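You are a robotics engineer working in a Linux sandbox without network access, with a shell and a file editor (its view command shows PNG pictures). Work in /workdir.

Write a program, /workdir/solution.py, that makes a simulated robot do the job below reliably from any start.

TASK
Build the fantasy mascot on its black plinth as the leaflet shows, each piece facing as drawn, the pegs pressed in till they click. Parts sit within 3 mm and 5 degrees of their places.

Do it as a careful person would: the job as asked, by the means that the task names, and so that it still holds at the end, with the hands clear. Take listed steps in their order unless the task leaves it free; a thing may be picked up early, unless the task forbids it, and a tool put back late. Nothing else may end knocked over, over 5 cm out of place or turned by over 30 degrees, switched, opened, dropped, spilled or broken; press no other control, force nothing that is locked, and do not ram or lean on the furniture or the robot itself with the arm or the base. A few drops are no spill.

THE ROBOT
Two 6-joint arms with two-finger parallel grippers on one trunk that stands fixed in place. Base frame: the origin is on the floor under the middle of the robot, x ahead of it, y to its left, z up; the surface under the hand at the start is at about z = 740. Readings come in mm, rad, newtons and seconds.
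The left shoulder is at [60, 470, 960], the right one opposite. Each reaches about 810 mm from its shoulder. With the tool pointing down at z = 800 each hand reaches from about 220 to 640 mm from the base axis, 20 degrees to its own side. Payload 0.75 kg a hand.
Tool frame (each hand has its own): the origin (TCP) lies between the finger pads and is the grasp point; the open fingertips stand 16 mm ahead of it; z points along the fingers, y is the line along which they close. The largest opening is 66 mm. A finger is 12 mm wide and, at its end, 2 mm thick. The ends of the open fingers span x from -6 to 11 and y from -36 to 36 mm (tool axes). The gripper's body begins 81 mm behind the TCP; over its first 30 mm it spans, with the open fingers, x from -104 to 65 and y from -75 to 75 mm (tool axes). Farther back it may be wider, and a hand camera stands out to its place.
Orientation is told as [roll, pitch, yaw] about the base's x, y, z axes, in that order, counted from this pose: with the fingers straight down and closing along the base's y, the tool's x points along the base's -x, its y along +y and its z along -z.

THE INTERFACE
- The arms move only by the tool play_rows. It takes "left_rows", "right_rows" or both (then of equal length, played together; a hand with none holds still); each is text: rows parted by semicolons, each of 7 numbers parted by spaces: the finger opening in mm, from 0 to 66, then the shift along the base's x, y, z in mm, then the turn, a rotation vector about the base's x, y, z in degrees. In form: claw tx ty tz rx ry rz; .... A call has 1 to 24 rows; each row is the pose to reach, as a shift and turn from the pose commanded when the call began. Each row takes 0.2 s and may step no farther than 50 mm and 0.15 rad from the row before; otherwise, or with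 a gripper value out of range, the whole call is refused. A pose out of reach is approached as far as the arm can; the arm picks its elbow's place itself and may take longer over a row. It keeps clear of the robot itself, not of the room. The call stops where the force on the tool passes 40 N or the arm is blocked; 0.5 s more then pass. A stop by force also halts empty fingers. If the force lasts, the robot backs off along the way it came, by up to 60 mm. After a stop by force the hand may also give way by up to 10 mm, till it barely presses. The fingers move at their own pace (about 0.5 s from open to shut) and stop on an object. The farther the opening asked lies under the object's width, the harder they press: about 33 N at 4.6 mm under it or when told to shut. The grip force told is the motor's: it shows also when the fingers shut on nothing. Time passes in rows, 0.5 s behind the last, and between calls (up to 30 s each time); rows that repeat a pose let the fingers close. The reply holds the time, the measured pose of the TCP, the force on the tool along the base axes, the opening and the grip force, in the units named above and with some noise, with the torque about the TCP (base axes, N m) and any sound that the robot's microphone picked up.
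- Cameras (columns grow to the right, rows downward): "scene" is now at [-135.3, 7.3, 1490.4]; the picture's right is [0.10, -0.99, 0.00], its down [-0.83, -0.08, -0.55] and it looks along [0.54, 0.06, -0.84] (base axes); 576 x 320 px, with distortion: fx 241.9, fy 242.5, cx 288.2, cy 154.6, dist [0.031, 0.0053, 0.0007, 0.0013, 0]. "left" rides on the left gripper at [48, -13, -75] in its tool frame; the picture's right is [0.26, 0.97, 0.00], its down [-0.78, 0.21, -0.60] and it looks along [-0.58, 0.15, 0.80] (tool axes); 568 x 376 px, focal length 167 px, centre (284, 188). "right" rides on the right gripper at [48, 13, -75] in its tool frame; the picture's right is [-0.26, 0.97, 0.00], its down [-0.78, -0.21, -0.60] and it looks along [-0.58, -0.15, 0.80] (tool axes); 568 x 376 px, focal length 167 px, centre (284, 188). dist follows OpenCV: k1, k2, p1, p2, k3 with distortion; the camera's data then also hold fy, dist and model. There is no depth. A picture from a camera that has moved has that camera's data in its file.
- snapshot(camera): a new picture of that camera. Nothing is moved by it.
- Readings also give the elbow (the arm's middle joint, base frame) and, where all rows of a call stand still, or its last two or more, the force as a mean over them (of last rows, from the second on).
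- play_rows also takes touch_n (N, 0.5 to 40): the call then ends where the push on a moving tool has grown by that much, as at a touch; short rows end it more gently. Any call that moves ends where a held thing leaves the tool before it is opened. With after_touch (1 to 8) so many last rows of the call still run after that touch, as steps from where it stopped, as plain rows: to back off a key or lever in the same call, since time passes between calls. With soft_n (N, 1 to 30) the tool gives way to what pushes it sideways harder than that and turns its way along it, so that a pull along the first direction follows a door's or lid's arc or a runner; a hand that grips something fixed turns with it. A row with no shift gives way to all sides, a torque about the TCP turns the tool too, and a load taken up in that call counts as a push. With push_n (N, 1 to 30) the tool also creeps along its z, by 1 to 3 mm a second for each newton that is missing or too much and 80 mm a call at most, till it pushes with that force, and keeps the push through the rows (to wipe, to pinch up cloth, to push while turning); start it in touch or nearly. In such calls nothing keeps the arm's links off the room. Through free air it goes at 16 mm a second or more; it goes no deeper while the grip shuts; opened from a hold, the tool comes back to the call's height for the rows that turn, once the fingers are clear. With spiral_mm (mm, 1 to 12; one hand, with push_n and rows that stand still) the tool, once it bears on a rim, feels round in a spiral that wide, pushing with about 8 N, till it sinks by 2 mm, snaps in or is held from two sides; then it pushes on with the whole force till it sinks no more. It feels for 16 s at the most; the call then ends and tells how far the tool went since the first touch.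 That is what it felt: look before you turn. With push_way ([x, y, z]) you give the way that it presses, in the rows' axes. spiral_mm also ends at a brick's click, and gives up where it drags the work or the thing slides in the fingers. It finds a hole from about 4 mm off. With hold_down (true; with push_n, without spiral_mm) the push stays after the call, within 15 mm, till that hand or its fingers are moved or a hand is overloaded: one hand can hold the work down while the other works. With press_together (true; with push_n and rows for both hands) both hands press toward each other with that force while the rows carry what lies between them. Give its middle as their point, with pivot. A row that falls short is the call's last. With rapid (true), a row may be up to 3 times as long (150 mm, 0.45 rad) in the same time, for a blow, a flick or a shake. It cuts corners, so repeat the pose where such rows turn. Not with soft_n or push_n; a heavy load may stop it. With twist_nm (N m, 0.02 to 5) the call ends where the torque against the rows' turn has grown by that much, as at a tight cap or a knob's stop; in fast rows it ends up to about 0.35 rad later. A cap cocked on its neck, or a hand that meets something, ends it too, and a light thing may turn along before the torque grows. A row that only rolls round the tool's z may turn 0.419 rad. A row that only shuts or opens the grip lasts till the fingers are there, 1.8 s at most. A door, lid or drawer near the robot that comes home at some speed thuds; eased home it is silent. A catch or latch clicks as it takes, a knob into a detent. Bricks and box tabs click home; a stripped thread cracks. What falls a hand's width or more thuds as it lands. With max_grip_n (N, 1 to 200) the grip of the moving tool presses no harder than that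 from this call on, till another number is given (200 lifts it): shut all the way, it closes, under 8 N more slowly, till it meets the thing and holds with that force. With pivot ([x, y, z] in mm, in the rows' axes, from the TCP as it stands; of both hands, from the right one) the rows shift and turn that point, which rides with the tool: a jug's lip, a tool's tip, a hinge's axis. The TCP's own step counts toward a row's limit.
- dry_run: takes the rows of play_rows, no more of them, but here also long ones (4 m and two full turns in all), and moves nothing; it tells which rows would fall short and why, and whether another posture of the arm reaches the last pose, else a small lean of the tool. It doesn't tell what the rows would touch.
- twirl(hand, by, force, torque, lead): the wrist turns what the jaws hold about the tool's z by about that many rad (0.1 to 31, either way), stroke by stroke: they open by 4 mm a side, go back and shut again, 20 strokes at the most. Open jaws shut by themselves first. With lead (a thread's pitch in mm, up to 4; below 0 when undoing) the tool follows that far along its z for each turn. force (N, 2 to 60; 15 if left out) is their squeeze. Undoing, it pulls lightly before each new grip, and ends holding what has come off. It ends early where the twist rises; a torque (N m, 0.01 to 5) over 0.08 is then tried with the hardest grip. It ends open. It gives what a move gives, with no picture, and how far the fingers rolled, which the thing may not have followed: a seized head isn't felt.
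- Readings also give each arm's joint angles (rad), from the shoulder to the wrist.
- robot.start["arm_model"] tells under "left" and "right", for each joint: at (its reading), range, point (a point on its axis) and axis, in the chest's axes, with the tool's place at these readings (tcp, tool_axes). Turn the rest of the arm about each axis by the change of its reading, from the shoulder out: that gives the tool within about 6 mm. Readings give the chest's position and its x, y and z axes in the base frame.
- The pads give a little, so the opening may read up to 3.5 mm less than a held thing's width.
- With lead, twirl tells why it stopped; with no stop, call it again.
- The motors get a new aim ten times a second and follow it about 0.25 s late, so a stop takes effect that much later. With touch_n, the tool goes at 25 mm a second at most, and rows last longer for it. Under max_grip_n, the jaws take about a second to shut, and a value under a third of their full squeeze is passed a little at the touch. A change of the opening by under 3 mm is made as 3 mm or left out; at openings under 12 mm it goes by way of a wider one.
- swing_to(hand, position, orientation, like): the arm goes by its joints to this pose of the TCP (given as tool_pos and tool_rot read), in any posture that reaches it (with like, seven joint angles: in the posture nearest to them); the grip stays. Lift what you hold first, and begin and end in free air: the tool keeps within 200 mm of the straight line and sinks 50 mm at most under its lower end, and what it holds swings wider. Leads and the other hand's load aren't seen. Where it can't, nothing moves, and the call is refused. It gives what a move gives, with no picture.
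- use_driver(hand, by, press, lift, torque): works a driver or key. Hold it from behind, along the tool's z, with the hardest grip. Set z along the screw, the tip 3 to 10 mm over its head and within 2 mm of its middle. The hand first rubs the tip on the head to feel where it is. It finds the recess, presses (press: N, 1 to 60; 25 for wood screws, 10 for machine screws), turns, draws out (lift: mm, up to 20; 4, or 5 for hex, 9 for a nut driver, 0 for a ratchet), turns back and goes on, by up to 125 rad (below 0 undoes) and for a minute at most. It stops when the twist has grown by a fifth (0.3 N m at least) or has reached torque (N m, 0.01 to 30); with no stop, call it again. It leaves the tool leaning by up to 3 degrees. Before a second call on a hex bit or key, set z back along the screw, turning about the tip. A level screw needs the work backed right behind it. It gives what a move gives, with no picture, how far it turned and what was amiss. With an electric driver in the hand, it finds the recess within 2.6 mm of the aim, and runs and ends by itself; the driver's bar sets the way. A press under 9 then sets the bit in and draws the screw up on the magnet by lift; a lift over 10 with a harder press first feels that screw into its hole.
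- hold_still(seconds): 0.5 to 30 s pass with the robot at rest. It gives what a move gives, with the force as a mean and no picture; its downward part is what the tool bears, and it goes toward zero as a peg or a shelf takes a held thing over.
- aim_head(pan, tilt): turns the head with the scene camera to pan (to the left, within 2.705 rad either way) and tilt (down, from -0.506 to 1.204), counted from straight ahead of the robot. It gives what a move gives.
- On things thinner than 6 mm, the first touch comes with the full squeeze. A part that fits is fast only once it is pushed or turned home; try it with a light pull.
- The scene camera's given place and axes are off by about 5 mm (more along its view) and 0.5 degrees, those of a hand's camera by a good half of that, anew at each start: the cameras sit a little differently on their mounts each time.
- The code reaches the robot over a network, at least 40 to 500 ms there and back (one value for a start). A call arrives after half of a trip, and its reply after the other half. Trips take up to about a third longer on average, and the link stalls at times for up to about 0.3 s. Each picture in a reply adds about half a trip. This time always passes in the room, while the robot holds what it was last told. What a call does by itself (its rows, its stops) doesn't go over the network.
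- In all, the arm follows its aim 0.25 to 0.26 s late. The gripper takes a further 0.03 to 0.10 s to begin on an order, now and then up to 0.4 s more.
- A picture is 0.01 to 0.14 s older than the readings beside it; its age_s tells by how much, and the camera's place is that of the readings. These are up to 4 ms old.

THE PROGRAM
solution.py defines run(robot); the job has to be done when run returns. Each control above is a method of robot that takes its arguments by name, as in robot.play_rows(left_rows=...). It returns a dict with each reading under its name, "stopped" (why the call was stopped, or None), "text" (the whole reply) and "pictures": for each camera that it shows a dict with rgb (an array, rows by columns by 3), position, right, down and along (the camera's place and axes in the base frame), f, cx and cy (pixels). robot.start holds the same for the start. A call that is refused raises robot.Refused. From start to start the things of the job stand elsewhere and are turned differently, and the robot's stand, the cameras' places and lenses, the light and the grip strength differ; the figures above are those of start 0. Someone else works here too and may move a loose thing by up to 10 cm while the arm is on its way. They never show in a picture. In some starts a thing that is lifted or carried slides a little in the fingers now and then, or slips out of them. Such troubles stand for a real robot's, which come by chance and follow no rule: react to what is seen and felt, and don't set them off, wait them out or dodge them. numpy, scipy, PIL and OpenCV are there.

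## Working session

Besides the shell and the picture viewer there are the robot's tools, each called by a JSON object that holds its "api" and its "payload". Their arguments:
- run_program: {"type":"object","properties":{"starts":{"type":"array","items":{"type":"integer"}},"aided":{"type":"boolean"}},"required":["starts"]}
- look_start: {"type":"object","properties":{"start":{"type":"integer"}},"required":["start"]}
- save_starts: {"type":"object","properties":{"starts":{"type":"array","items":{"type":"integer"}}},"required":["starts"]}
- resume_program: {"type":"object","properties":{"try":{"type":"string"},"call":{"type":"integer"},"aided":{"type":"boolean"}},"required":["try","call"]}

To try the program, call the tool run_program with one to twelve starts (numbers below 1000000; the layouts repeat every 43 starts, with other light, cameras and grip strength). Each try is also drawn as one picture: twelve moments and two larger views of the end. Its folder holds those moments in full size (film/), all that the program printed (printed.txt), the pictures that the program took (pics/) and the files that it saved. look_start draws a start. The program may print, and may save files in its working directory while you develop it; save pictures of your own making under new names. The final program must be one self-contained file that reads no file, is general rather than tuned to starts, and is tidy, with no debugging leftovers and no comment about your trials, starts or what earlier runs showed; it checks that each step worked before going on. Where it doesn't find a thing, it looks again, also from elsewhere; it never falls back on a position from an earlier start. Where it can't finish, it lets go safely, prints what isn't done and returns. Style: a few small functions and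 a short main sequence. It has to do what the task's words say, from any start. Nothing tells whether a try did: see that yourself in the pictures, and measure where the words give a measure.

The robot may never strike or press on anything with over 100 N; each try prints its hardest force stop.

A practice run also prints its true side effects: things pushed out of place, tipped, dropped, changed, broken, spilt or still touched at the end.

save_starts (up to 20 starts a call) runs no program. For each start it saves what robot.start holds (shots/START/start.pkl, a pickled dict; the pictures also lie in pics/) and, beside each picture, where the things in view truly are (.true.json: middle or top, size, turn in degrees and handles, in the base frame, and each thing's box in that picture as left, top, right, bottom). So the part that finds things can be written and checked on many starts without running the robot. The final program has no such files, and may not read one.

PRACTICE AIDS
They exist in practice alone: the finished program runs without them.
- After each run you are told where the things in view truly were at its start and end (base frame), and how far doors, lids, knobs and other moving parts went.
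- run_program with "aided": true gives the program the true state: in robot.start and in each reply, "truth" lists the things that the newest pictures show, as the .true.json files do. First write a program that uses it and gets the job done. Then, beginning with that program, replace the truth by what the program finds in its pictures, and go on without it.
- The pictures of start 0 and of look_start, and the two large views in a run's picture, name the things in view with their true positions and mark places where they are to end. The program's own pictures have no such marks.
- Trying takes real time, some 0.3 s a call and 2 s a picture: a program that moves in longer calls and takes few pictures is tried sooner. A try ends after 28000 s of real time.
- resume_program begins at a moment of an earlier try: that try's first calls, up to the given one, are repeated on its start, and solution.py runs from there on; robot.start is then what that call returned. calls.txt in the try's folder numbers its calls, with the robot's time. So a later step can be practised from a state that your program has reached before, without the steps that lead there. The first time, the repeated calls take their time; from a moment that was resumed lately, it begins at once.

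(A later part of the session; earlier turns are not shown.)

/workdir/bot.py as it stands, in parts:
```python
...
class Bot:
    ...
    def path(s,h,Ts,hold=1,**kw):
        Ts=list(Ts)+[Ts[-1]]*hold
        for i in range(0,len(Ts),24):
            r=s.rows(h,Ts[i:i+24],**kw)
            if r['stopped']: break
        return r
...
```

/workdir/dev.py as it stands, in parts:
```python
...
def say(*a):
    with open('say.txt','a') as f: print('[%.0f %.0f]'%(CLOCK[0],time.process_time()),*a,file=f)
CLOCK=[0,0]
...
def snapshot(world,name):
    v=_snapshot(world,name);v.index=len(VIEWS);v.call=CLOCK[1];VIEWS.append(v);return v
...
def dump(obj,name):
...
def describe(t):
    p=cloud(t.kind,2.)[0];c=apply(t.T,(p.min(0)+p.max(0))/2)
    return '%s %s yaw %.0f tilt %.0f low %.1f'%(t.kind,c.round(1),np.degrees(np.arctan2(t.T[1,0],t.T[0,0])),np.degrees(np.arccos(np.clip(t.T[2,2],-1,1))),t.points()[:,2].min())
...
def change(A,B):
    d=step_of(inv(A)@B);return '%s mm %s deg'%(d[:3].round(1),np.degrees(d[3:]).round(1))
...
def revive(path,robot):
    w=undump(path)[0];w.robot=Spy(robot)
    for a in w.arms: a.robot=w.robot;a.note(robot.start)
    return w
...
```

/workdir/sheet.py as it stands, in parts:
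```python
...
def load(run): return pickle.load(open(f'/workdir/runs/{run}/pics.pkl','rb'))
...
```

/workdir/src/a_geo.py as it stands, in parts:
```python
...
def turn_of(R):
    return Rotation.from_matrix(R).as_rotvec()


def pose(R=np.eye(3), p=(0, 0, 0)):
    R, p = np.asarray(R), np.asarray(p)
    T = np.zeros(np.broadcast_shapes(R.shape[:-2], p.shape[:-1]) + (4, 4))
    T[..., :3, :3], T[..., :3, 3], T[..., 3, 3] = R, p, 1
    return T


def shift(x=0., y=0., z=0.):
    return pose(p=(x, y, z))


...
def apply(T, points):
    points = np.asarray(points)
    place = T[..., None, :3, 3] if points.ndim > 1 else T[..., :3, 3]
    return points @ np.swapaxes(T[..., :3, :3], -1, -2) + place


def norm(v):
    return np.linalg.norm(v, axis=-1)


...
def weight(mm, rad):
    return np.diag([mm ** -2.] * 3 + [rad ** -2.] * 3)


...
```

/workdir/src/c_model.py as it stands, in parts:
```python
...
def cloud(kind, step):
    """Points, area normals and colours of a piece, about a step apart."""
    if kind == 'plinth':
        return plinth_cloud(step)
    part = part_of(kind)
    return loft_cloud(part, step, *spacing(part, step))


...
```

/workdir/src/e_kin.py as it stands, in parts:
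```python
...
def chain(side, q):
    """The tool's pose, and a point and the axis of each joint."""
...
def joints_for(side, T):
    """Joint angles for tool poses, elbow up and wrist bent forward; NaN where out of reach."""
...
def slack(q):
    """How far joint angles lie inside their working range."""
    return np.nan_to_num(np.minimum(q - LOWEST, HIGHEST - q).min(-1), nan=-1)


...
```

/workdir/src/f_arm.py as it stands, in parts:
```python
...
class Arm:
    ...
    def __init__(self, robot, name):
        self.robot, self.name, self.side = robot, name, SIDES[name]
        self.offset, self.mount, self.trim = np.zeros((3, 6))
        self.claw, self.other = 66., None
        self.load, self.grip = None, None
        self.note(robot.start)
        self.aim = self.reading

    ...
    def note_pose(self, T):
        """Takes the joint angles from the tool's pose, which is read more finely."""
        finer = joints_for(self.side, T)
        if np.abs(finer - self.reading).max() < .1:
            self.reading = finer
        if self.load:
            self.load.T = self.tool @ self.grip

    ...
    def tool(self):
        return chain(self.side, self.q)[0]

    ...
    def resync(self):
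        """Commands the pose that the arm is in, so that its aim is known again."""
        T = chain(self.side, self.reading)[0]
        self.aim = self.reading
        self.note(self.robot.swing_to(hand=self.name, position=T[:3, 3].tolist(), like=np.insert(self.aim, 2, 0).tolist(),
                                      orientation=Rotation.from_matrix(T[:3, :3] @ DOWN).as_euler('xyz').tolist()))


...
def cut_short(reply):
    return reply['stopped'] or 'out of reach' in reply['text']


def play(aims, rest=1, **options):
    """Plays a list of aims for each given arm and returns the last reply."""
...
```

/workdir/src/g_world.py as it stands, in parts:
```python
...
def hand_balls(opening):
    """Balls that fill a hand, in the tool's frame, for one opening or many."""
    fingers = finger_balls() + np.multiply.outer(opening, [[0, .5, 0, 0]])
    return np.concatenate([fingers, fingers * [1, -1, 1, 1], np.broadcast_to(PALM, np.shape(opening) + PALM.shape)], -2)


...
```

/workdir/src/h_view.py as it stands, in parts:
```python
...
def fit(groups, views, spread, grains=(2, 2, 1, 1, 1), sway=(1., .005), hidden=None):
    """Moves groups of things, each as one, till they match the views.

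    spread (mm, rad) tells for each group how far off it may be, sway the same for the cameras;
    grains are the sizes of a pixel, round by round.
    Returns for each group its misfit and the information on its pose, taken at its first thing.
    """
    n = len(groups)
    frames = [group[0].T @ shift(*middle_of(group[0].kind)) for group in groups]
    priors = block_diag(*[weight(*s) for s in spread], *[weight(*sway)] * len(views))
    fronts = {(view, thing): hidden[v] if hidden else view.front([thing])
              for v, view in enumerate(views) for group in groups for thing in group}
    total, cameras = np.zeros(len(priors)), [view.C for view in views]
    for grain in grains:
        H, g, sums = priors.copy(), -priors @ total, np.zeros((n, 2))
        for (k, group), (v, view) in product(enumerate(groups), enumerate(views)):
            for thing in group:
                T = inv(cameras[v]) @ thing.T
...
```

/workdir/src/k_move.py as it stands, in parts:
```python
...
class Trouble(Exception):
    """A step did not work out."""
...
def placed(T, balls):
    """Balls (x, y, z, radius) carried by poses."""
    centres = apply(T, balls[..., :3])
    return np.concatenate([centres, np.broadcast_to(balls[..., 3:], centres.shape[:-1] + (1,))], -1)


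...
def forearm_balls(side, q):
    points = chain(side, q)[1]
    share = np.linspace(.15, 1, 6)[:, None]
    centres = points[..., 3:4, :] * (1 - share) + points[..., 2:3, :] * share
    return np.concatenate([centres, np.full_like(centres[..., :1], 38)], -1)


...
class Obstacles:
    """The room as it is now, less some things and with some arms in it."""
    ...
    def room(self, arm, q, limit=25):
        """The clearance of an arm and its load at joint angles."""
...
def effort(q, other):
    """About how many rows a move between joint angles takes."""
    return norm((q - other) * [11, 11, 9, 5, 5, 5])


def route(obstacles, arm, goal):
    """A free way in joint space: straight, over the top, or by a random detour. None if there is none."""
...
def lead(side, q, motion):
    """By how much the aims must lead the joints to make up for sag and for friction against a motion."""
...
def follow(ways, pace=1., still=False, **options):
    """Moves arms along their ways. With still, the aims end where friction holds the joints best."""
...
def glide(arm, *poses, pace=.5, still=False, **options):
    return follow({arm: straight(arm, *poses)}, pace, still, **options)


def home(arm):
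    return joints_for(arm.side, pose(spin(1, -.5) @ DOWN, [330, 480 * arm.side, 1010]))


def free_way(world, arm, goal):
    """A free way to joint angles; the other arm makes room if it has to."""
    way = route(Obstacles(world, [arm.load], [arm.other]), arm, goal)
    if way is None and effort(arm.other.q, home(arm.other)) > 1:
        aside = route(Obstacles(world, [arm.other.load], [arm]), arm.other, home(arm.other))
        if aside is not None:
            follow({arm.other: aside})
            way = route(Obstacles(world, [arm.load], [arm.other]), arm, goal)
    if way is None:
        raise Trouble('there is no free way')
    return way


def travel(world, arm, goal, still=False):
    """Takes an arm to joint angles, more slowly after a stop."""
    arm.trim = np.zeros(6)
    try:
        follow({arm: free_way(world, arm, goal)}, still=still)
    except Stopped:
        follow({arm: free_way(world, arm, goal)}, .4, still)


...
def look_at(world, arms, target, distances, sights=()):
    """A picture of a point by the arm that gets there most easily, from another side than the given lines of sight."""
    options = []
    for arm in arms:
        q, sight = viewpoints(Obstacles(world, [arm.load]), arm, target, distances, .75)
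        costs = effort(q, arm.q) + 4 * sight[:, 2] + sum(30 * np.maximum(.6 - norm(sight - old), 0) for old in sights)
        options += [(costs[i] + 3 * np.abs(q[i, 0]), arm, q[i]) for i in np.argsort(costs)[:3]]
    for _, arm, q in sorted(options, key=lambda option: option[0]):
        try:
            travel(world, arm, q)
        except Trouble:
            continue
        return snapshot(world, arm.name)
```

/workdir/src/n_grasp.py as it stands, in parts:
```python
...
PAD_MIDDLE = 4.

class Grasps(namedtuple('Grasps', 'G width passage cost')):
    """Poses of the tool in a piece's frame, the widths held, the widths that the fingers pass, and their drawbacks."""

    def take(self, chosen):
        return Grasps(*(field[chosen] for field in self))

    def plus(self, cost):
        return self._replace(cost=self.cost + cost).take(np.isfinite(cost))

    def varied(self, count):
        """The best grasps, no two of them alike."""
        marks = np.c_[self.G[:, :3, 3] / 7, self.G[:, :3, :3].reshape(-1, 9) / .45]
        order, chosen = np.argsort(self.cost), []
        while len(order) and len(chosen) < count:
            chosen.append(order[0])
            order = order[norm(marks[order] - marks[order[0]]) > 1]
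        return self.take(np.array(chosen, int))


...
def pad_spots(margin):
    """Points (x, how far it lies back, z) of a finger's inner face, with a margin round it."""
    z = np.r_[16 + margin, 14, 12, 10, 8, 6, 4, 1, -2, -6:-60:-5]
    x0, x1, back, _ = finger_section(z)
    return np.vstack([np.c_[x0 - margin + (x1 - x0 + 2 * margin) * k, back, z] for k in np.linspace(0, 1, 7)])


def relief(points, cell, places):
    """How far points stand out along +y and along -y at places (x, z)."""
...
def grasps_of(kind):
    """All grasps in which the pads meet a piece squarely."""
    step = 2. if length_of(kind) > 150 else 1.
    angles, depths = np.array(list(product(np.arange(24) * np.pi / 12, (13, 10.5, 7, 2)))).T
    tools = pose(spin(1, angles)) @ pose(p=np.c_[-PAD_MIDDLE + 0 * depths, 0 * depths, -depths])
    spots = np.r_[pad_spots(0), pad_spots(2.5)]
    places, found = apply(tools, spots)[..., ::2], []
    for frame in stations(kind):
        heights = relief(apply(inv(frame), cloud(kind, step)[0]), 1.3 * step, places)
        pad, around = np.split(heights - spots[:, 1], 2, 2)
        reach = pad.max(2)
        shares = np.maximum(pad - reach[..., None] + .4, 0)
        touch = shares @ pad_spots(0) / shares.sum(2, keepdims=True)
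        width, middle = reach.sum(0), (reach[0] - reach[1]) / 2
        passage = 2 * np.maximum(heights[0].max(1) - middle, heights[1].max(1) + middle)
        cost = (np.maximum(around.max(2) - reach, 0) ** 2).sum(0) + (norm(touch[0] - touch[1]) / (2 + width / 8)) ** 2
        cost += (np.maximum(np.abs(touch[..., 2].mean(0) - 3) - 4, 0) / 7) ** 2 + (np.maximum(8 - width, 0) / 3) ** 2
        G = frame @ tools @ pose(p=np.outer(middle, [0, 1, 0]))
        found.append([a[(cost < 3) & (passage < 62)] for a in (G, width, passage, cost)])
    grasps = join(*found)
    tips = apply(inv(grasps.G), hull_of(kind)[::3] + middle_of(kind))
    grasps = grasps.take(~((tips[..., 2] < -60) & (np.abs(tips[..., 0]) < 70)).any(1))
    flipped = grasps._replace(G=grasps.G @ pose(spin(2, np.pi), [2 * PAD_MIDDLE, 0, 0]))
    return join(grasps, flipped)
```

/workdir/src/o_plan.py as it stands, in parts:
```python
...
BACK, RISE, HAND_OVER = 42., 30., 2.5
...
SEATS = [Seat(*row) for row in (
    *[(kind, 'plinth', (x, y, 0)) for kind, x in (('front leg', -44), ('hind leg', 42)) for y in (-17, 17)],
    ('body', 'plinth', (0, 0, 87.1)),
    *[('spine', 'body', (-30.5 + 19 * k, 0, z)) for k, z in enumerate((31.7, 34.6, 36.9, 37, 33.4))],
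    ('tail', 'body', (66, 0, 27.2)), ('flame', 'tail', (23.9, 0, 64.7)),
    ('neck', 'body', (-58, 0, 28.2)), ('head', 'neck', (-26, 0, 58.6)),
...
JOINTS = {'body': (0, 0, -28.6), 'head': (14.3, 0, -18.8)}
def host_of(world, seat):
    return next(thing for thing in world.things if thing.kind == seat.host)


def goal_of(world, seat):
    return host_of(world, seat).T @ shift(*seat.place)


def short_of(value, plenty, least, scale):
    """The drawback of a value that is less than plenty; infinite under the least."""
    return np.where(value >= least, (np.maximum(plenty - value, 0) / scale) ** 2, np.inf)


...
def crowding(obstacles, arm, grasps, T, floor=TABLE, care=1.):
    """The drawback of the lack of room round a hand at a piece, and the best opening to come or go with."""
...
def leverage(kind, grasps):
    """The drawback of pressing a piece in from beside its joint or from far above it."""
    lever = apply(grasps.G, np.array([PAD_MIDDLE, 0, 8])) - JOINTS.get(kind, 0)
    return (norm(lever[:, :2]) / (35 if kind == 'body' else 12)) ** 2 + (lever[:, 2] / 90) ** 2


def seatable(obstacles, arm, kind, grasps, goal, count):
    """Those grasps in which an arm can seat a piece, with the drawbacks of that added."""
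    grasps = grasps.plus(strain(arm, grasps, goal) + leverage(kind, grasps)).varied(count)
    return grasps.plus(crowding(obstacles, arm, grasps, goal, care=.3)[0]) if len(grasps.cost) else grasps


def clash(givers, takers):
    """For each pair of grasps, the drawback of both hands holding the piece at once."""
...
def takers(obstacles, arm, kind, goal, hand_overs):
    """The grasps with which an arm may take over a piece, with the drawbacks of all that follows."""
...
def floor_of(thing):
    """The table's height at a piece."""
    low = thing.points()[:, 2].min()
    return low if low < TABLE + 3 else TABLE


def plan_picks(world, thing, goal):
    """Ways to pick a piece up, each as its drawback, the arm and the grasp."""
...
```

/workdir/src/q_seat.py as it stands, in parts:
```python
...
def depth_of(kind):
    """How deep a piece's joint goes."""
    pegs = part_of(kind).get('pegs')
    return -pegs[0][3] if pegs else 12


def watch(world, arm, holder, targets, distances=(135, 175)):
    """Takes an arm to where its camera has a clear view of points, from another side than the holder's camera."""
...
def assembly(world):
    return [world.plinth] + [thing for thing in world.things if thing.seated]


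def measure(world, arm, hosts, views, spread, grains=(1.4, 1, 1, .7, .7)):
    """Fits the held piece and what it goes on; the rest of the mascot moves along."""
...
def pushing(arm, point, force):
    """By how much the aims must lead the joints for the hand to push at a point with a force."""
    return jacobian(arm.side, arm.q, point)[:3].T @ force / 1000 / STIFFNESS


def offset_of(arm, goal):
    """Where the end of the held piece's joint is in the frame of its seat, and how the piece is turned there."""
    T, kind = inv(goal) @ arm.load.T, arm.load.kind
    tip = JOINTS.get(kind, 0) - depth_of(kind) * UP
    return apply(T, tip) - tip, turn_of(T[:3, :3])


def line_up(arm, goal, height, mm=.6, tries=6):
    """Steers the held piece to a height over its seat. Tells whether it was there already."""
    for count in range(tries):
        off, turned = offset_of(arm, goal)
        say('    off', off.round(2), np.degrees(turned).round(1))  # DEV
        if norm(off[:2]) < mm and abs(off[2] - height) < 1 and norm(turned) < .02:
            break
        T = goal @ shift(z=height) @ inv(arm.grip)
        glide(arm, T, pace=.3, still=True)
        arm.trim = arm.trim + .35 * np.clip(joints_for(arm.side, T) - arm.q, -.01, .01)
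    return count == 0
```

```bash
cd /workdir
python3 - <<'EOF'
def sub(f,a,b):
    s=open(f).read();assert a in s,(f,a);open(f,'w').write(s.replace(a,b))
# per-view sway
sub('src/h_view.py',"*[weight(*sway)] * len(views))","*[weight(*s) for s in np.broadcast_to(sway, (len(views), 2))])")
# wedge field
s=open('src/n_grasp.py').read()
s=s.replace("'G width passage cost'","'G width passage wedge cost'").replace('the widths that the fingers pass, and their drawbacks."""','the widths that the fingers pass,\n    how much the width grows if the fingers slide down, and their drawbacks."""')
s=s.replace("""        heights = relief(apply(inv(frame), cloud(kind, step)[0]), 1.3 * step, places)
""","""        lower = places[:, :len(spots) // 2] - 5 * frame[2, :3:2]
        heights, below = np.split(relief(apply(inv(frame), cloud(kind, step)[0]), 1.3 * step, np.hstack([places, lower])),
                                  [len(spots)], 2)
""")
s=s.replace("""        G = frame @ tools""","""        wedge = ((below - pad_spots(0)[:, 1]).max(2).sum(0) - width) / 5
        G = frame @ tools""").replace("(G, width, passage, cost)","(G, width, passage, wedge, cost)")
open('src/n_grasp.py','w').write(s)
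sub('src/o_plan.py','''    """The drawback of pressing a piece in from beside its joint or from far above it."""''','''    """The drawback of pressing a piece in from beside its joint, from far above it, or where the fingers slide."""''')
sub('src/o_plan.py',"+ (lever[:, 2] / 90) ** 2","+ (lever[:, 2] / 70) ** 2 + (\n        np.clip(.1 - grasps.wedge, 0, .4) / .25) ** 2")
s=open('src/k_move.py').read()
a=s.index('def free_way');b=s.index('def travel')
s=s[:a]+'''def arm_balls(arm, q):
    return np.concatenate([placed(chain(arm.side, q)[0], hand_balls(66.)), forearm_balls(arm.side, q)], -2)


def between(balls, others):
    return (cdist(balls[:, :3], others[:, :3]) - balls[:, 3:] - others[:, 3]).min()


def make_room(world, arm, *postures):
    """Sends the other arm home if it is near where an arm has to go."""
    other = arm.other
    if min(between(arm_balls(arm, q), arm_balls(other, other.q)) for q in postures) < 70:
        travel(world, other, home(other))


def free_way(world, arm, goal):
    """A free way to joint angles; the other arm makes room if it has to."""
    way = route(Obstacles(world, [arm.load], [arm.other]), arm, goal)
    if way is None and effort(arm.other.q, home(arm.other)) > 1:
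        aside = route(Obstacles(world, [arm.other.load], [arm]), arm.other, home(arm.other))
        if aside is not None:
            follow({arm.other: aside})
            way = route(Obstacles(world, [arm.load], [arm.other]), arm, goal)
    if way is None:
        raise Trouble('there is no free way')
    return way


'''+s[b:]
s=s.replace("""        try:
            travel(world, arm, q)
        except Trouble:
            continue
        return snapshot(world, arm.name)""","""        with suppress(Trouble):
            make_room(world, arm, q)
            travel(world, arm, q)
            return snapshot(world, arm.name)""")
open('src/k_move.py','w').write(s)
sub('src/f_arm.py',"self.load, self.grip = None, None","self.load, self.grip, self.grasp = None, None, None")
EOF
cat > src/p_hands.py <<'EOF'
# ---------------------------------------------------------------- picking up and handing over


def set_claw(arm, opening):
    arm.claw = float(opening)
    play({arm: [arm.aim]})


def steer(arm, T, pace=.3):
    """Moves the tool to a pose, and learns from what is left of the error."""
    glide(arm, T, pace=pace, still=True)
    arm.trim = arm.trim + .35 * np.clip(joints_for(arm.side, T) - arm.q, -.01, .01)


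def take_hold(arm, thing, grasp):
    """Goes in from the pose behind a grasp and shuts the fingers on the piece. Tells whether they hold it."""
    for _ in range(3):
        T = thing.T @ grasp.G[0] @ shift(z=-10)
        steer(arm, T, .4)
        if norm(arm.tool[:3, 3] - T[:3, 3]) < 1.2:
            break
    T = thing.T @ grasp.G[0]
    glide(arm, T, pace=.2, still=True)
    say('  at grasp', change(T, arm.tool), arm.force)  # DEV
    if arm.tool[2, 3] > T[2, 3] + 1.5:
        glide(arm, shift(z=arm.tool[2, 3] - T[2, 3]) @ T, still=True)
    opening, grip = arm.claw, inv(arm.tool) @ thing.T
    set_claw(arm, 0)
    say('  shut', thing.kind, arm.opening, grasp.width)  # DEV
    if not max(grasp.width[0] - 7, 2) < arm.opening < grasp.width[0] + 4:
        set_claw(arm, opening)
        glide(arm, arm.tool @ shift(z=-BACK), pace=.3)
        raise Trouble('the fingers missed the %s' % thing.kind)
    grip[1, 3] += grasp.G[0, :3, 1] @ (inv(grip)[:3, 3] - grasp.G[0, :3, 3])
    arm.load, arm.grip, arm.grasp = thing, grip, grasp


def let_go(arm, opening):
    arm.load = None
    set_claw(arm, opening)
    glide(arm, arm.tool @ shift(z=-12), arm.tool @ shift(z=-BACK), pace=.3)


def held(arm):
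    """The grasp that a hand has now."""
    return arm.grasp._replace(G=inv(arm.grip)[None], cost=np.zeros(1))


def fit_load(arm, views, spread, sway):
    """Measures how a piece sits in a hand."""
    before = arm.grip  # DEV
    result = fit([[arm.load]], views, [spread], (2, 1.4, 1.4, 1, 1, .7, .7), sway)
    arm.grip = inv(arm.tool) @ arm.load.T
    say('  in hand', result.misfit, result.pixels, change(before, arm.grip))  # DEV
    return result


def pick(world, thing, arm, grasp):
    arm.claw = crowding(Obstacles(world, [thing]), arm, grasp, thing.T, floor_of(thing))[1][0]
    q = joints_for(arm.side, thing.T @ grasp.G[0] @ pose(p=np.outer([-BACK, 0], UP)))
    make_room(world, arm, *q)
    travel(world, arm, q[0])
    before = thing.T  # DEV
    result = fit([[thing]], [snapshot(world, arm.name)], [(1.5, .03)], (2, 1.4, 1.4, 1, 1), sway=(.3, .001))
    say('  before pick', result.misfit, result.pixels, change(before, thing.T), 'claw', arm.claw)  # DEV
    if result.misfit[0] > .55:
        raise Trouble('the %s is not where it was' % thing.kind)
    take_hold(arm, thing, grasp)
    glide(arm, shift(z=RISE) @ arm.tool, pace=.25)
    fit_load(arm, [snapshot(world, arm.name)], (2, .1), (.5, .003))


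def meeting(world, giver, grasp):
    """Joint angles of both arms for a hand-over, the taker's still behind its grasp; None if there are none."""
    taker, count = giver.other, 6000
    tools = pose(Rotation.random(count, RANDOM).as_matrix(), RANDOM.uniform([250, -170, 830], [520, 170, 1050], (count, 3)))
    back = pose(p=np.outer([0, -BACK], UP))[:, None]
    a, b = joints_for(giver.side, tools @ back), joints_for(taker.side, tools @ giver.grip @ grasp.G[0] @ back)
    costs = short_of(np.minimum(slack(a), slack(b)).min(0), .35, .08, .1) + tools[:, 2, 3] / 60 + (
        effort(a[0], giver.q) + effort(b[1], taker.q)) / 12
    obstacles = Obstacles(world, [giver.load])
    for i in np.argsort(costs)[:min(np.isfinite(costs).sum(), 80)]:
        ours, theirs = arm_balls(giver, a[0, i]), arm_balls(taker, b[0, i])
        if (min(obstacles.room(giver, a[:, i]).min(), obstacles.room(taker, b[:, i]).min()) > 24
                and min(between(ours[-6:], theirs), between(ours, theirs[-6:])) > 30):
            return a[0, i], b[1, i]


def hand_over(world, giver, grasp, postures):
    taker, thing = giver.other, giver.load
    make_room(world, giver, postures[0])
    travel(world, giver, postures[0], still=True)
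    taker.claw = min(grasp.passage[0] + 12, 66)
    travel(world, taker, postures[1], still=True)
    fit_load(giver, [snapshot(world, arm.name) for arm in (taker, giver)], (2.5, .08), [(.2, .001), (1.5, .005)])
    take_hold(taker, thing, grasp)
    let_go(giver, np.clip(giver.grasp.passage[0] + 10, 12, 66))
    taker.note_pose(chain(taker.side, taker.reading)[0])
    fit_load(taker, [snapshot(world, arm.name) for arm in (taker, giver)], (2, .1), [(.3, .001), (1.5, .005)])


def bring(world, arm, goal):
    """Hands the held piece over till it is in a grasp that can seat it. Returns the arm that has it then."""
    for hand_overs in (2, 1, 1, 0):
        obstacles, kind = Obstacles(world, [arm.load]), arm.load.kind
        stay = seatable(obstacles, arm, kind, held(arm), goal, 1).cost.min(initial=np.inf)
        say('  stay', stay)  # DEV
        if stay < HAND_OVER + 1.5 or stay < np.inf and not hand_overs:
            return arm
        options = takers(obstacles, arm.other, kind, goal, hand_overs)
        costs = clash(held(arm), options)[0] + options.cost
        say('  options', np.sort(costs)[:4])  # DEV
        for i in np.argsort(costs)[:min((costs < stay - 1).sum(), 8)]:
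            postures = meeting(world, arm, options.take([i]))
            if postures:
                hand_over(world, arm, options.take([i]), postures)
                arm = arm.other
                break
        else:
            if stay < np.inf:
                return arm
    raise Trouble('no grasp can seat the %s' % kind)
EOF
python3 - <<'EOF'
s=open('/workdir/src/q_seat.py').read()
s=s[:s.index('def line_up')]+'''def line_up(arm, goal, height, mm=.6, tries=6):
    """Steers the held piece to a height over its seat. Tells whether it was there already."""
    for count in range(tries):
        off, turned = offset_of(arm, goal)
        say('    off', off.round(2), np.degrees(turned).round(1))  # DEV
        if norm(off[:2]) < mm and abs(off[2] - height) < 1 and norm(turned) < .02:
            break
        steer(arm, goal @ shift(z=height) @ inv(arm.grip))
    return count == 0


def hosts_of(world, seat):
    """The things to go by in seating a piece."""
    host = host_of(world, seat)
    return [host] + [thing for thing in assembly(world) if seat.kind == 'body' and thing is not host]


def insert(world, arm, seat):
    """Lowers the held piece into its seat, with both cameras on it."""
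    def look(spread=(1.2, .03)):
        measure(world, arm, hosts_of(world, seat), [snapshot(world, a.name) for a in (arm, arm.other)], spread)
        return goal_of(world, seat)
    depth, goal = depth_of(seat.kind), goal_of(world, seat)
    q = joints_for(arm.side, goal @ pose(p=np.outer([depth + 12, 0], UP)) @ inv(arm.grip))
    make_room(world, arm, *q)
    travel(world, arm, q[0], still=True)
    watch(world, arm.other, arm, apply(goal, JOINTS.get(seat.kind, 0) + np.outer([3, depth + 4, depth + 20], UP)))
    goal = look((2.5, .08))
    for _ in range(6):
        for count in range(4):
            if line_up(arm, goal, depth + 2, .7 + .1 * count) and count:
                break
            goal = look()
        glide(arm, shift(z=depth - 5 - offset_of(arm, goal)[0][2]) @ arm.tool, pace=.1)
        goal = look()
        say('  in?', *offset_of(arm, goal), arm.force)  # DEV
        if offset_of(arm, goal)[0][2] < depth - 2.2:
            glide(arm, goal @ shift(z=1) @ inv(arm.grip), pace=.15, still=True)
            return look()
    raise Trouble('the %s did not find its hole' % seat.kind)


def resting_aim(arm, q):
    return q - arm.offset + lead(arm.side, q, 0)


def press(arm, T, point):
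    """Pushes straight down from the tool's pose T, harder and harder, till a click is heard or the fingers slide."""
    rest, heard = resting_aim(arm, joints_for(arm.side, T)), False
    for force in (8, 12, 16, 19, 22, 25, 28, 31):
        reply = play({arm: np.linspace(arm.aim, rest + pushing(arm, point, -force * UP), 3)[1:]}, rest=0)
        heard, moved = 'snap' in str(reply.get('heard')), apply(arm.tool @ inv(T), point) - point
        say('    press', force, moved.round(1), np.degrees(turn_of(arm.tool[:3, :3] @ T[:3, :3].T)).round(1), arm.force, arm.opening)  # DEV
        if cut_short(reply):
            arm.resync()
        if heard or cut_short(reply) or norm(moved) > 7:
            break
    play({arm: np.linspace(arm.aim, resting_aim(arm, arm.q), 4)[1:]})
    return heard


def seat_piece(world, arm, seat):
    thing = arm.load
    goal = insert(world, arm, seat)
    say('  down', *offset_of(arm, goal))  # DEV
    heard = press(arm, goal @ shift(z=.5) @ inv(arm.grip), apply(arm.tool, np.array([PAD_MIDDLE, 0, 8])))
    opening = crowding(Obstacles(world, [thing]), arm, held(arm), thing.T, care=.3)[1][0]
    let_go(arm, opening)
    thing.T, hosts = goal, hosts_of(world, seat)
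    views = [snapshot(world, a.name) for a in (arm, arm.other)]
    result = fit([[thing], hosts], views, [(2, .05), (2, .01)], (1.4, 1, 1, .7, .7))
    thing.seated = True
    say('SEATED' if heard else 'NO SNAP', seat.kind, result.misfit, change(goal_of(world, seat), thing.T), (inv(hosts[0].T) @ thing.T)[:3, 3])  # DEV
    return heard
'''
open('/workdir/src/q_seat.py','w').write(s)
EOF
cat > solution.py <<'EOF'
import sys; sys.path.insert(0,'/workdir')
from dev import *
def run(robot):
    w=revive('/workdir/runs/017_start9/survey.pkl',robot)
    try: work(w)
    finally: dump((w,MOVES,VIEWS),'state.pkl')
def work(w):
  for seat in SEATS[:4]:
    P=sorted([p+(t,) for t in w.things if t.kind==seat.kind and not t.seated for p in plan_picks(w,t,goal_of(w,seat))],key=lambda p:p[0])
    cost,arm,g,n,t=P[0];say('PLAN',seat,cost,arm.name,n,g.G[0,:3,3],g.G[0,:3,2],g.G[0,:3,1],g.wedge,describe(t))
    pick(w,t,arm,g);arm=bring(w,arm,goal_of(w,seat));seat_piece(w,arm,seat)
    dump((w,),'ck%d.pkl'%(180+CLOCK[1]))
EOF
```

```text
(no output)
```

{"api": "resume_program", "payload": {"try": "017_start9", "call": 180}}

```text
start 9: the program crashed; ended at 394 s after 43 calls; force stops 0; side effects: none; picture: runs/029_start9/film.png
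truly, at the start (base frame, mm): mascot plinth middle [380.0, -14.0, 751.0], turned 8.0 degrees; mascot body middle [278.0, 201.0, 773.0], turned -83.0 degrees; front leg middle [249.0, 364.0, 749.0], turned 149.0 degrees; front leg middle [330.0, 263.0, 749.0], turned -7.0 degrees; big hind leg middle [464.0, 310.0, 791.0], turned -91.0 degrees; big hind leg middle [503.0, 378.0, 750.0], turned 9.0 degrees; back spine middle [352.0, -190.0, 771.0], turned -88.0 degrees; back spine middle [354.0, -231.0, 771.0], turned 92.0 degrees; back spine middle [357.0, -276.0, 771.0], turned 2.0 degrees; back spine middle [357.0, -321.0, 771.0], turned -88.0 degrees; back spine middle [359.0, -363.0, 771.0], turned 92.0 degrees; ruffed neck middle [568.0, 234.0, 757.0], turned -171.0 degrees; curved tail middle [539.0, 118.0, 748.0], turned -47.0 degrees; left wing middle [567.0, -470.0, 744.0], turned -130.0 degrees; right wing middle [568.0, -313.0, 747.0], turned 150.0 degrees; mascot head middle [392.0, 407.0, 761.0], turned 88.0 degrees
truly, at the end (base frame, mm): mascot plinth middle [380.0, -14.0, 751.0], turned 8.0 degrees; mascot body middle [278.0, 201.0, 773.0], turned -83.0 degrees; front leg middle [335.0, -37.0, 792.0], turned 4.0 degrees; front leg middle [330.0, 263.0, 749.0], turned -7.0 degrees; big hind leg middle [503.0, 378.0, 750.0], turned 9.0 degrees; back spine middle [352.0, -190.0, 771.0], turned -88.0 degrees; back spine middle [354.0, -231.0, 771.0], turned 92.0 degrees; ruffed neck middle [568.0, 234.0, 757.0], turned -171.0 degrees; curved tail middle [539.0, 118.0, 748.0], turned -47.0 degrees; right wing middle [568.0, -313.0, 747.0], turned 150.0 degrees; mascot head middle [392.0, 407.0, 761.0], turned 88.0 degrees; tail flame middle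 [536.0, -5.0, 747.0], turned -108.0 degrees; left horn middle [255.0, -304.0, 744.0], turned -23.0 degrees; left ear middle [308.0, -459.0, 745.0], turned -40.0 degrees; right horn middle [276.0, -151.0, 746.0], turned 12.0 degrees; right ear middle [526.0, -85.0, 745.0], turned -166.0 degrees
Traceback (most recent call last):
  File "solution.py", line 5, in run
    try: work(w)
         ~~~~^^^
  File "solution.py", line 10, in work
    cost,arm,g,n,t=P[0];say('PLAN',seat,cost,arm.name,n,g.G[0,:3,3],g.G[0,:3,2],g.G[0,:3,1],g.wedge,describe(t))
                   ~^^^
IndexError: list index out of range
```

```bash
cd /workdir && cat runs/029_start9/say.txt | grep -v " off \|measure" | cut -c1-190
```

```text
[0 2] PLAN Seat(kind='front leg', host='plinth', place=(-44, -17, 0)) 1.6945874856547378 left 0 [ 0.001  7.093 59.903] [-0.    -0.866 -0.5  ] [ 1. -0. -0.] [-0.067] front leg [254.2 363.4 74
[325 2]   before pick [0.161] [2241.] [-0.1 -1.  -0.7] mm [-0.1  0.4 -0.9] deg claw 39.84596252441406
[330 2]   at grasp [ 0.4  0.3 -1.9] mm [ 0.3  0.1 -0.5] deg [-4.6  5.  12.8]
[333 2]   shut front leg 22.0 [22.769]
[335 2]   in hand [0.158] [4059.] [-0.1 -0.5 -0.2] mm [ 0.5  0.1 -0.1] deg
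[335 2]   stay 1.1950266615368499
[347 3]   watch 0.8906615524515621 [4. 4. 4.] [ 0.298  0.64  -0.709] -0.08254530399441684
[373 5]   in? [0.259 0.069 7.148] [0.033 0.016 0.001] [-5.3  6.1  4.7]
[377 5]   down [0.189 0.181 0.999] [ 0.013  0.006 -0.001]
[380 5]     press 8 [-0.4  0.3  0.1] [0.4 0.  0.2] [ 2.5 -2.   6.3] 22.0
[381 5]     press 12 [-0.6  0.5 -0. ] [ 0.4 -0.   0. ] [-1.5 -0.2  9.9] 22.0
[383 5]     press 16 [-0.5  0.7 -0.2] [ 0.5 -0.2 -0.1] [ 1.9 -2.4 14.4] 22.0
[384 5]     press 19 [-0.5  0.9 -0.8] [0.5 0.1 0.3] [ 3.  -3.5 16.3] 22.0
[385 5]     press 22 [-1.   2.3 -4.8] [1.1 0.2 0.4] [ 0.6 -3.3 16.4] 21.3
[387 5]     press 25 [-1.2  3.5 -6.4] [1.6 0.1 0.3] [ 1.  -1.6 17.8] 21.3
[392 6] NO SNAP front leg [0.171 0.132] [0.  0.1 0.9] mm [-0.1  0.1 -3.7] deg [-43.995 -16.934   0.944]
```

```bash
cd /workdir && wc -l src/*.py dev.py solution.py && ls runs | tail -20
```

```text
    87 src/a_geo.py
   116 src/b_parts.py
   137 src/c_model.py
   112 src/d_compare.py
    60 src/e_kin.py
    84 src/f_arm.py
    77 src/g_world.py
   157 src/h_view.py
   137 src/i_find.py
   237 src/k_move.py
    70 src/l_survey.py
   252 src/m_search.py
    88 src/n_grasp.py
   119 src/o_plan.py
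   122 src/p_hands.py
   130 src/q_seat.py
    60 dev.py
    12 solution.py
  2057 total
016_start39
016_start8
017_start17
017_start19
017_start29
017_start32
017_start5
017_start9
018_start19
019_start0
020_start9
021_start9
022_start9
023_start9
024_start9
025_start9
026_start9
027_start9
028_start9
029_start9
```

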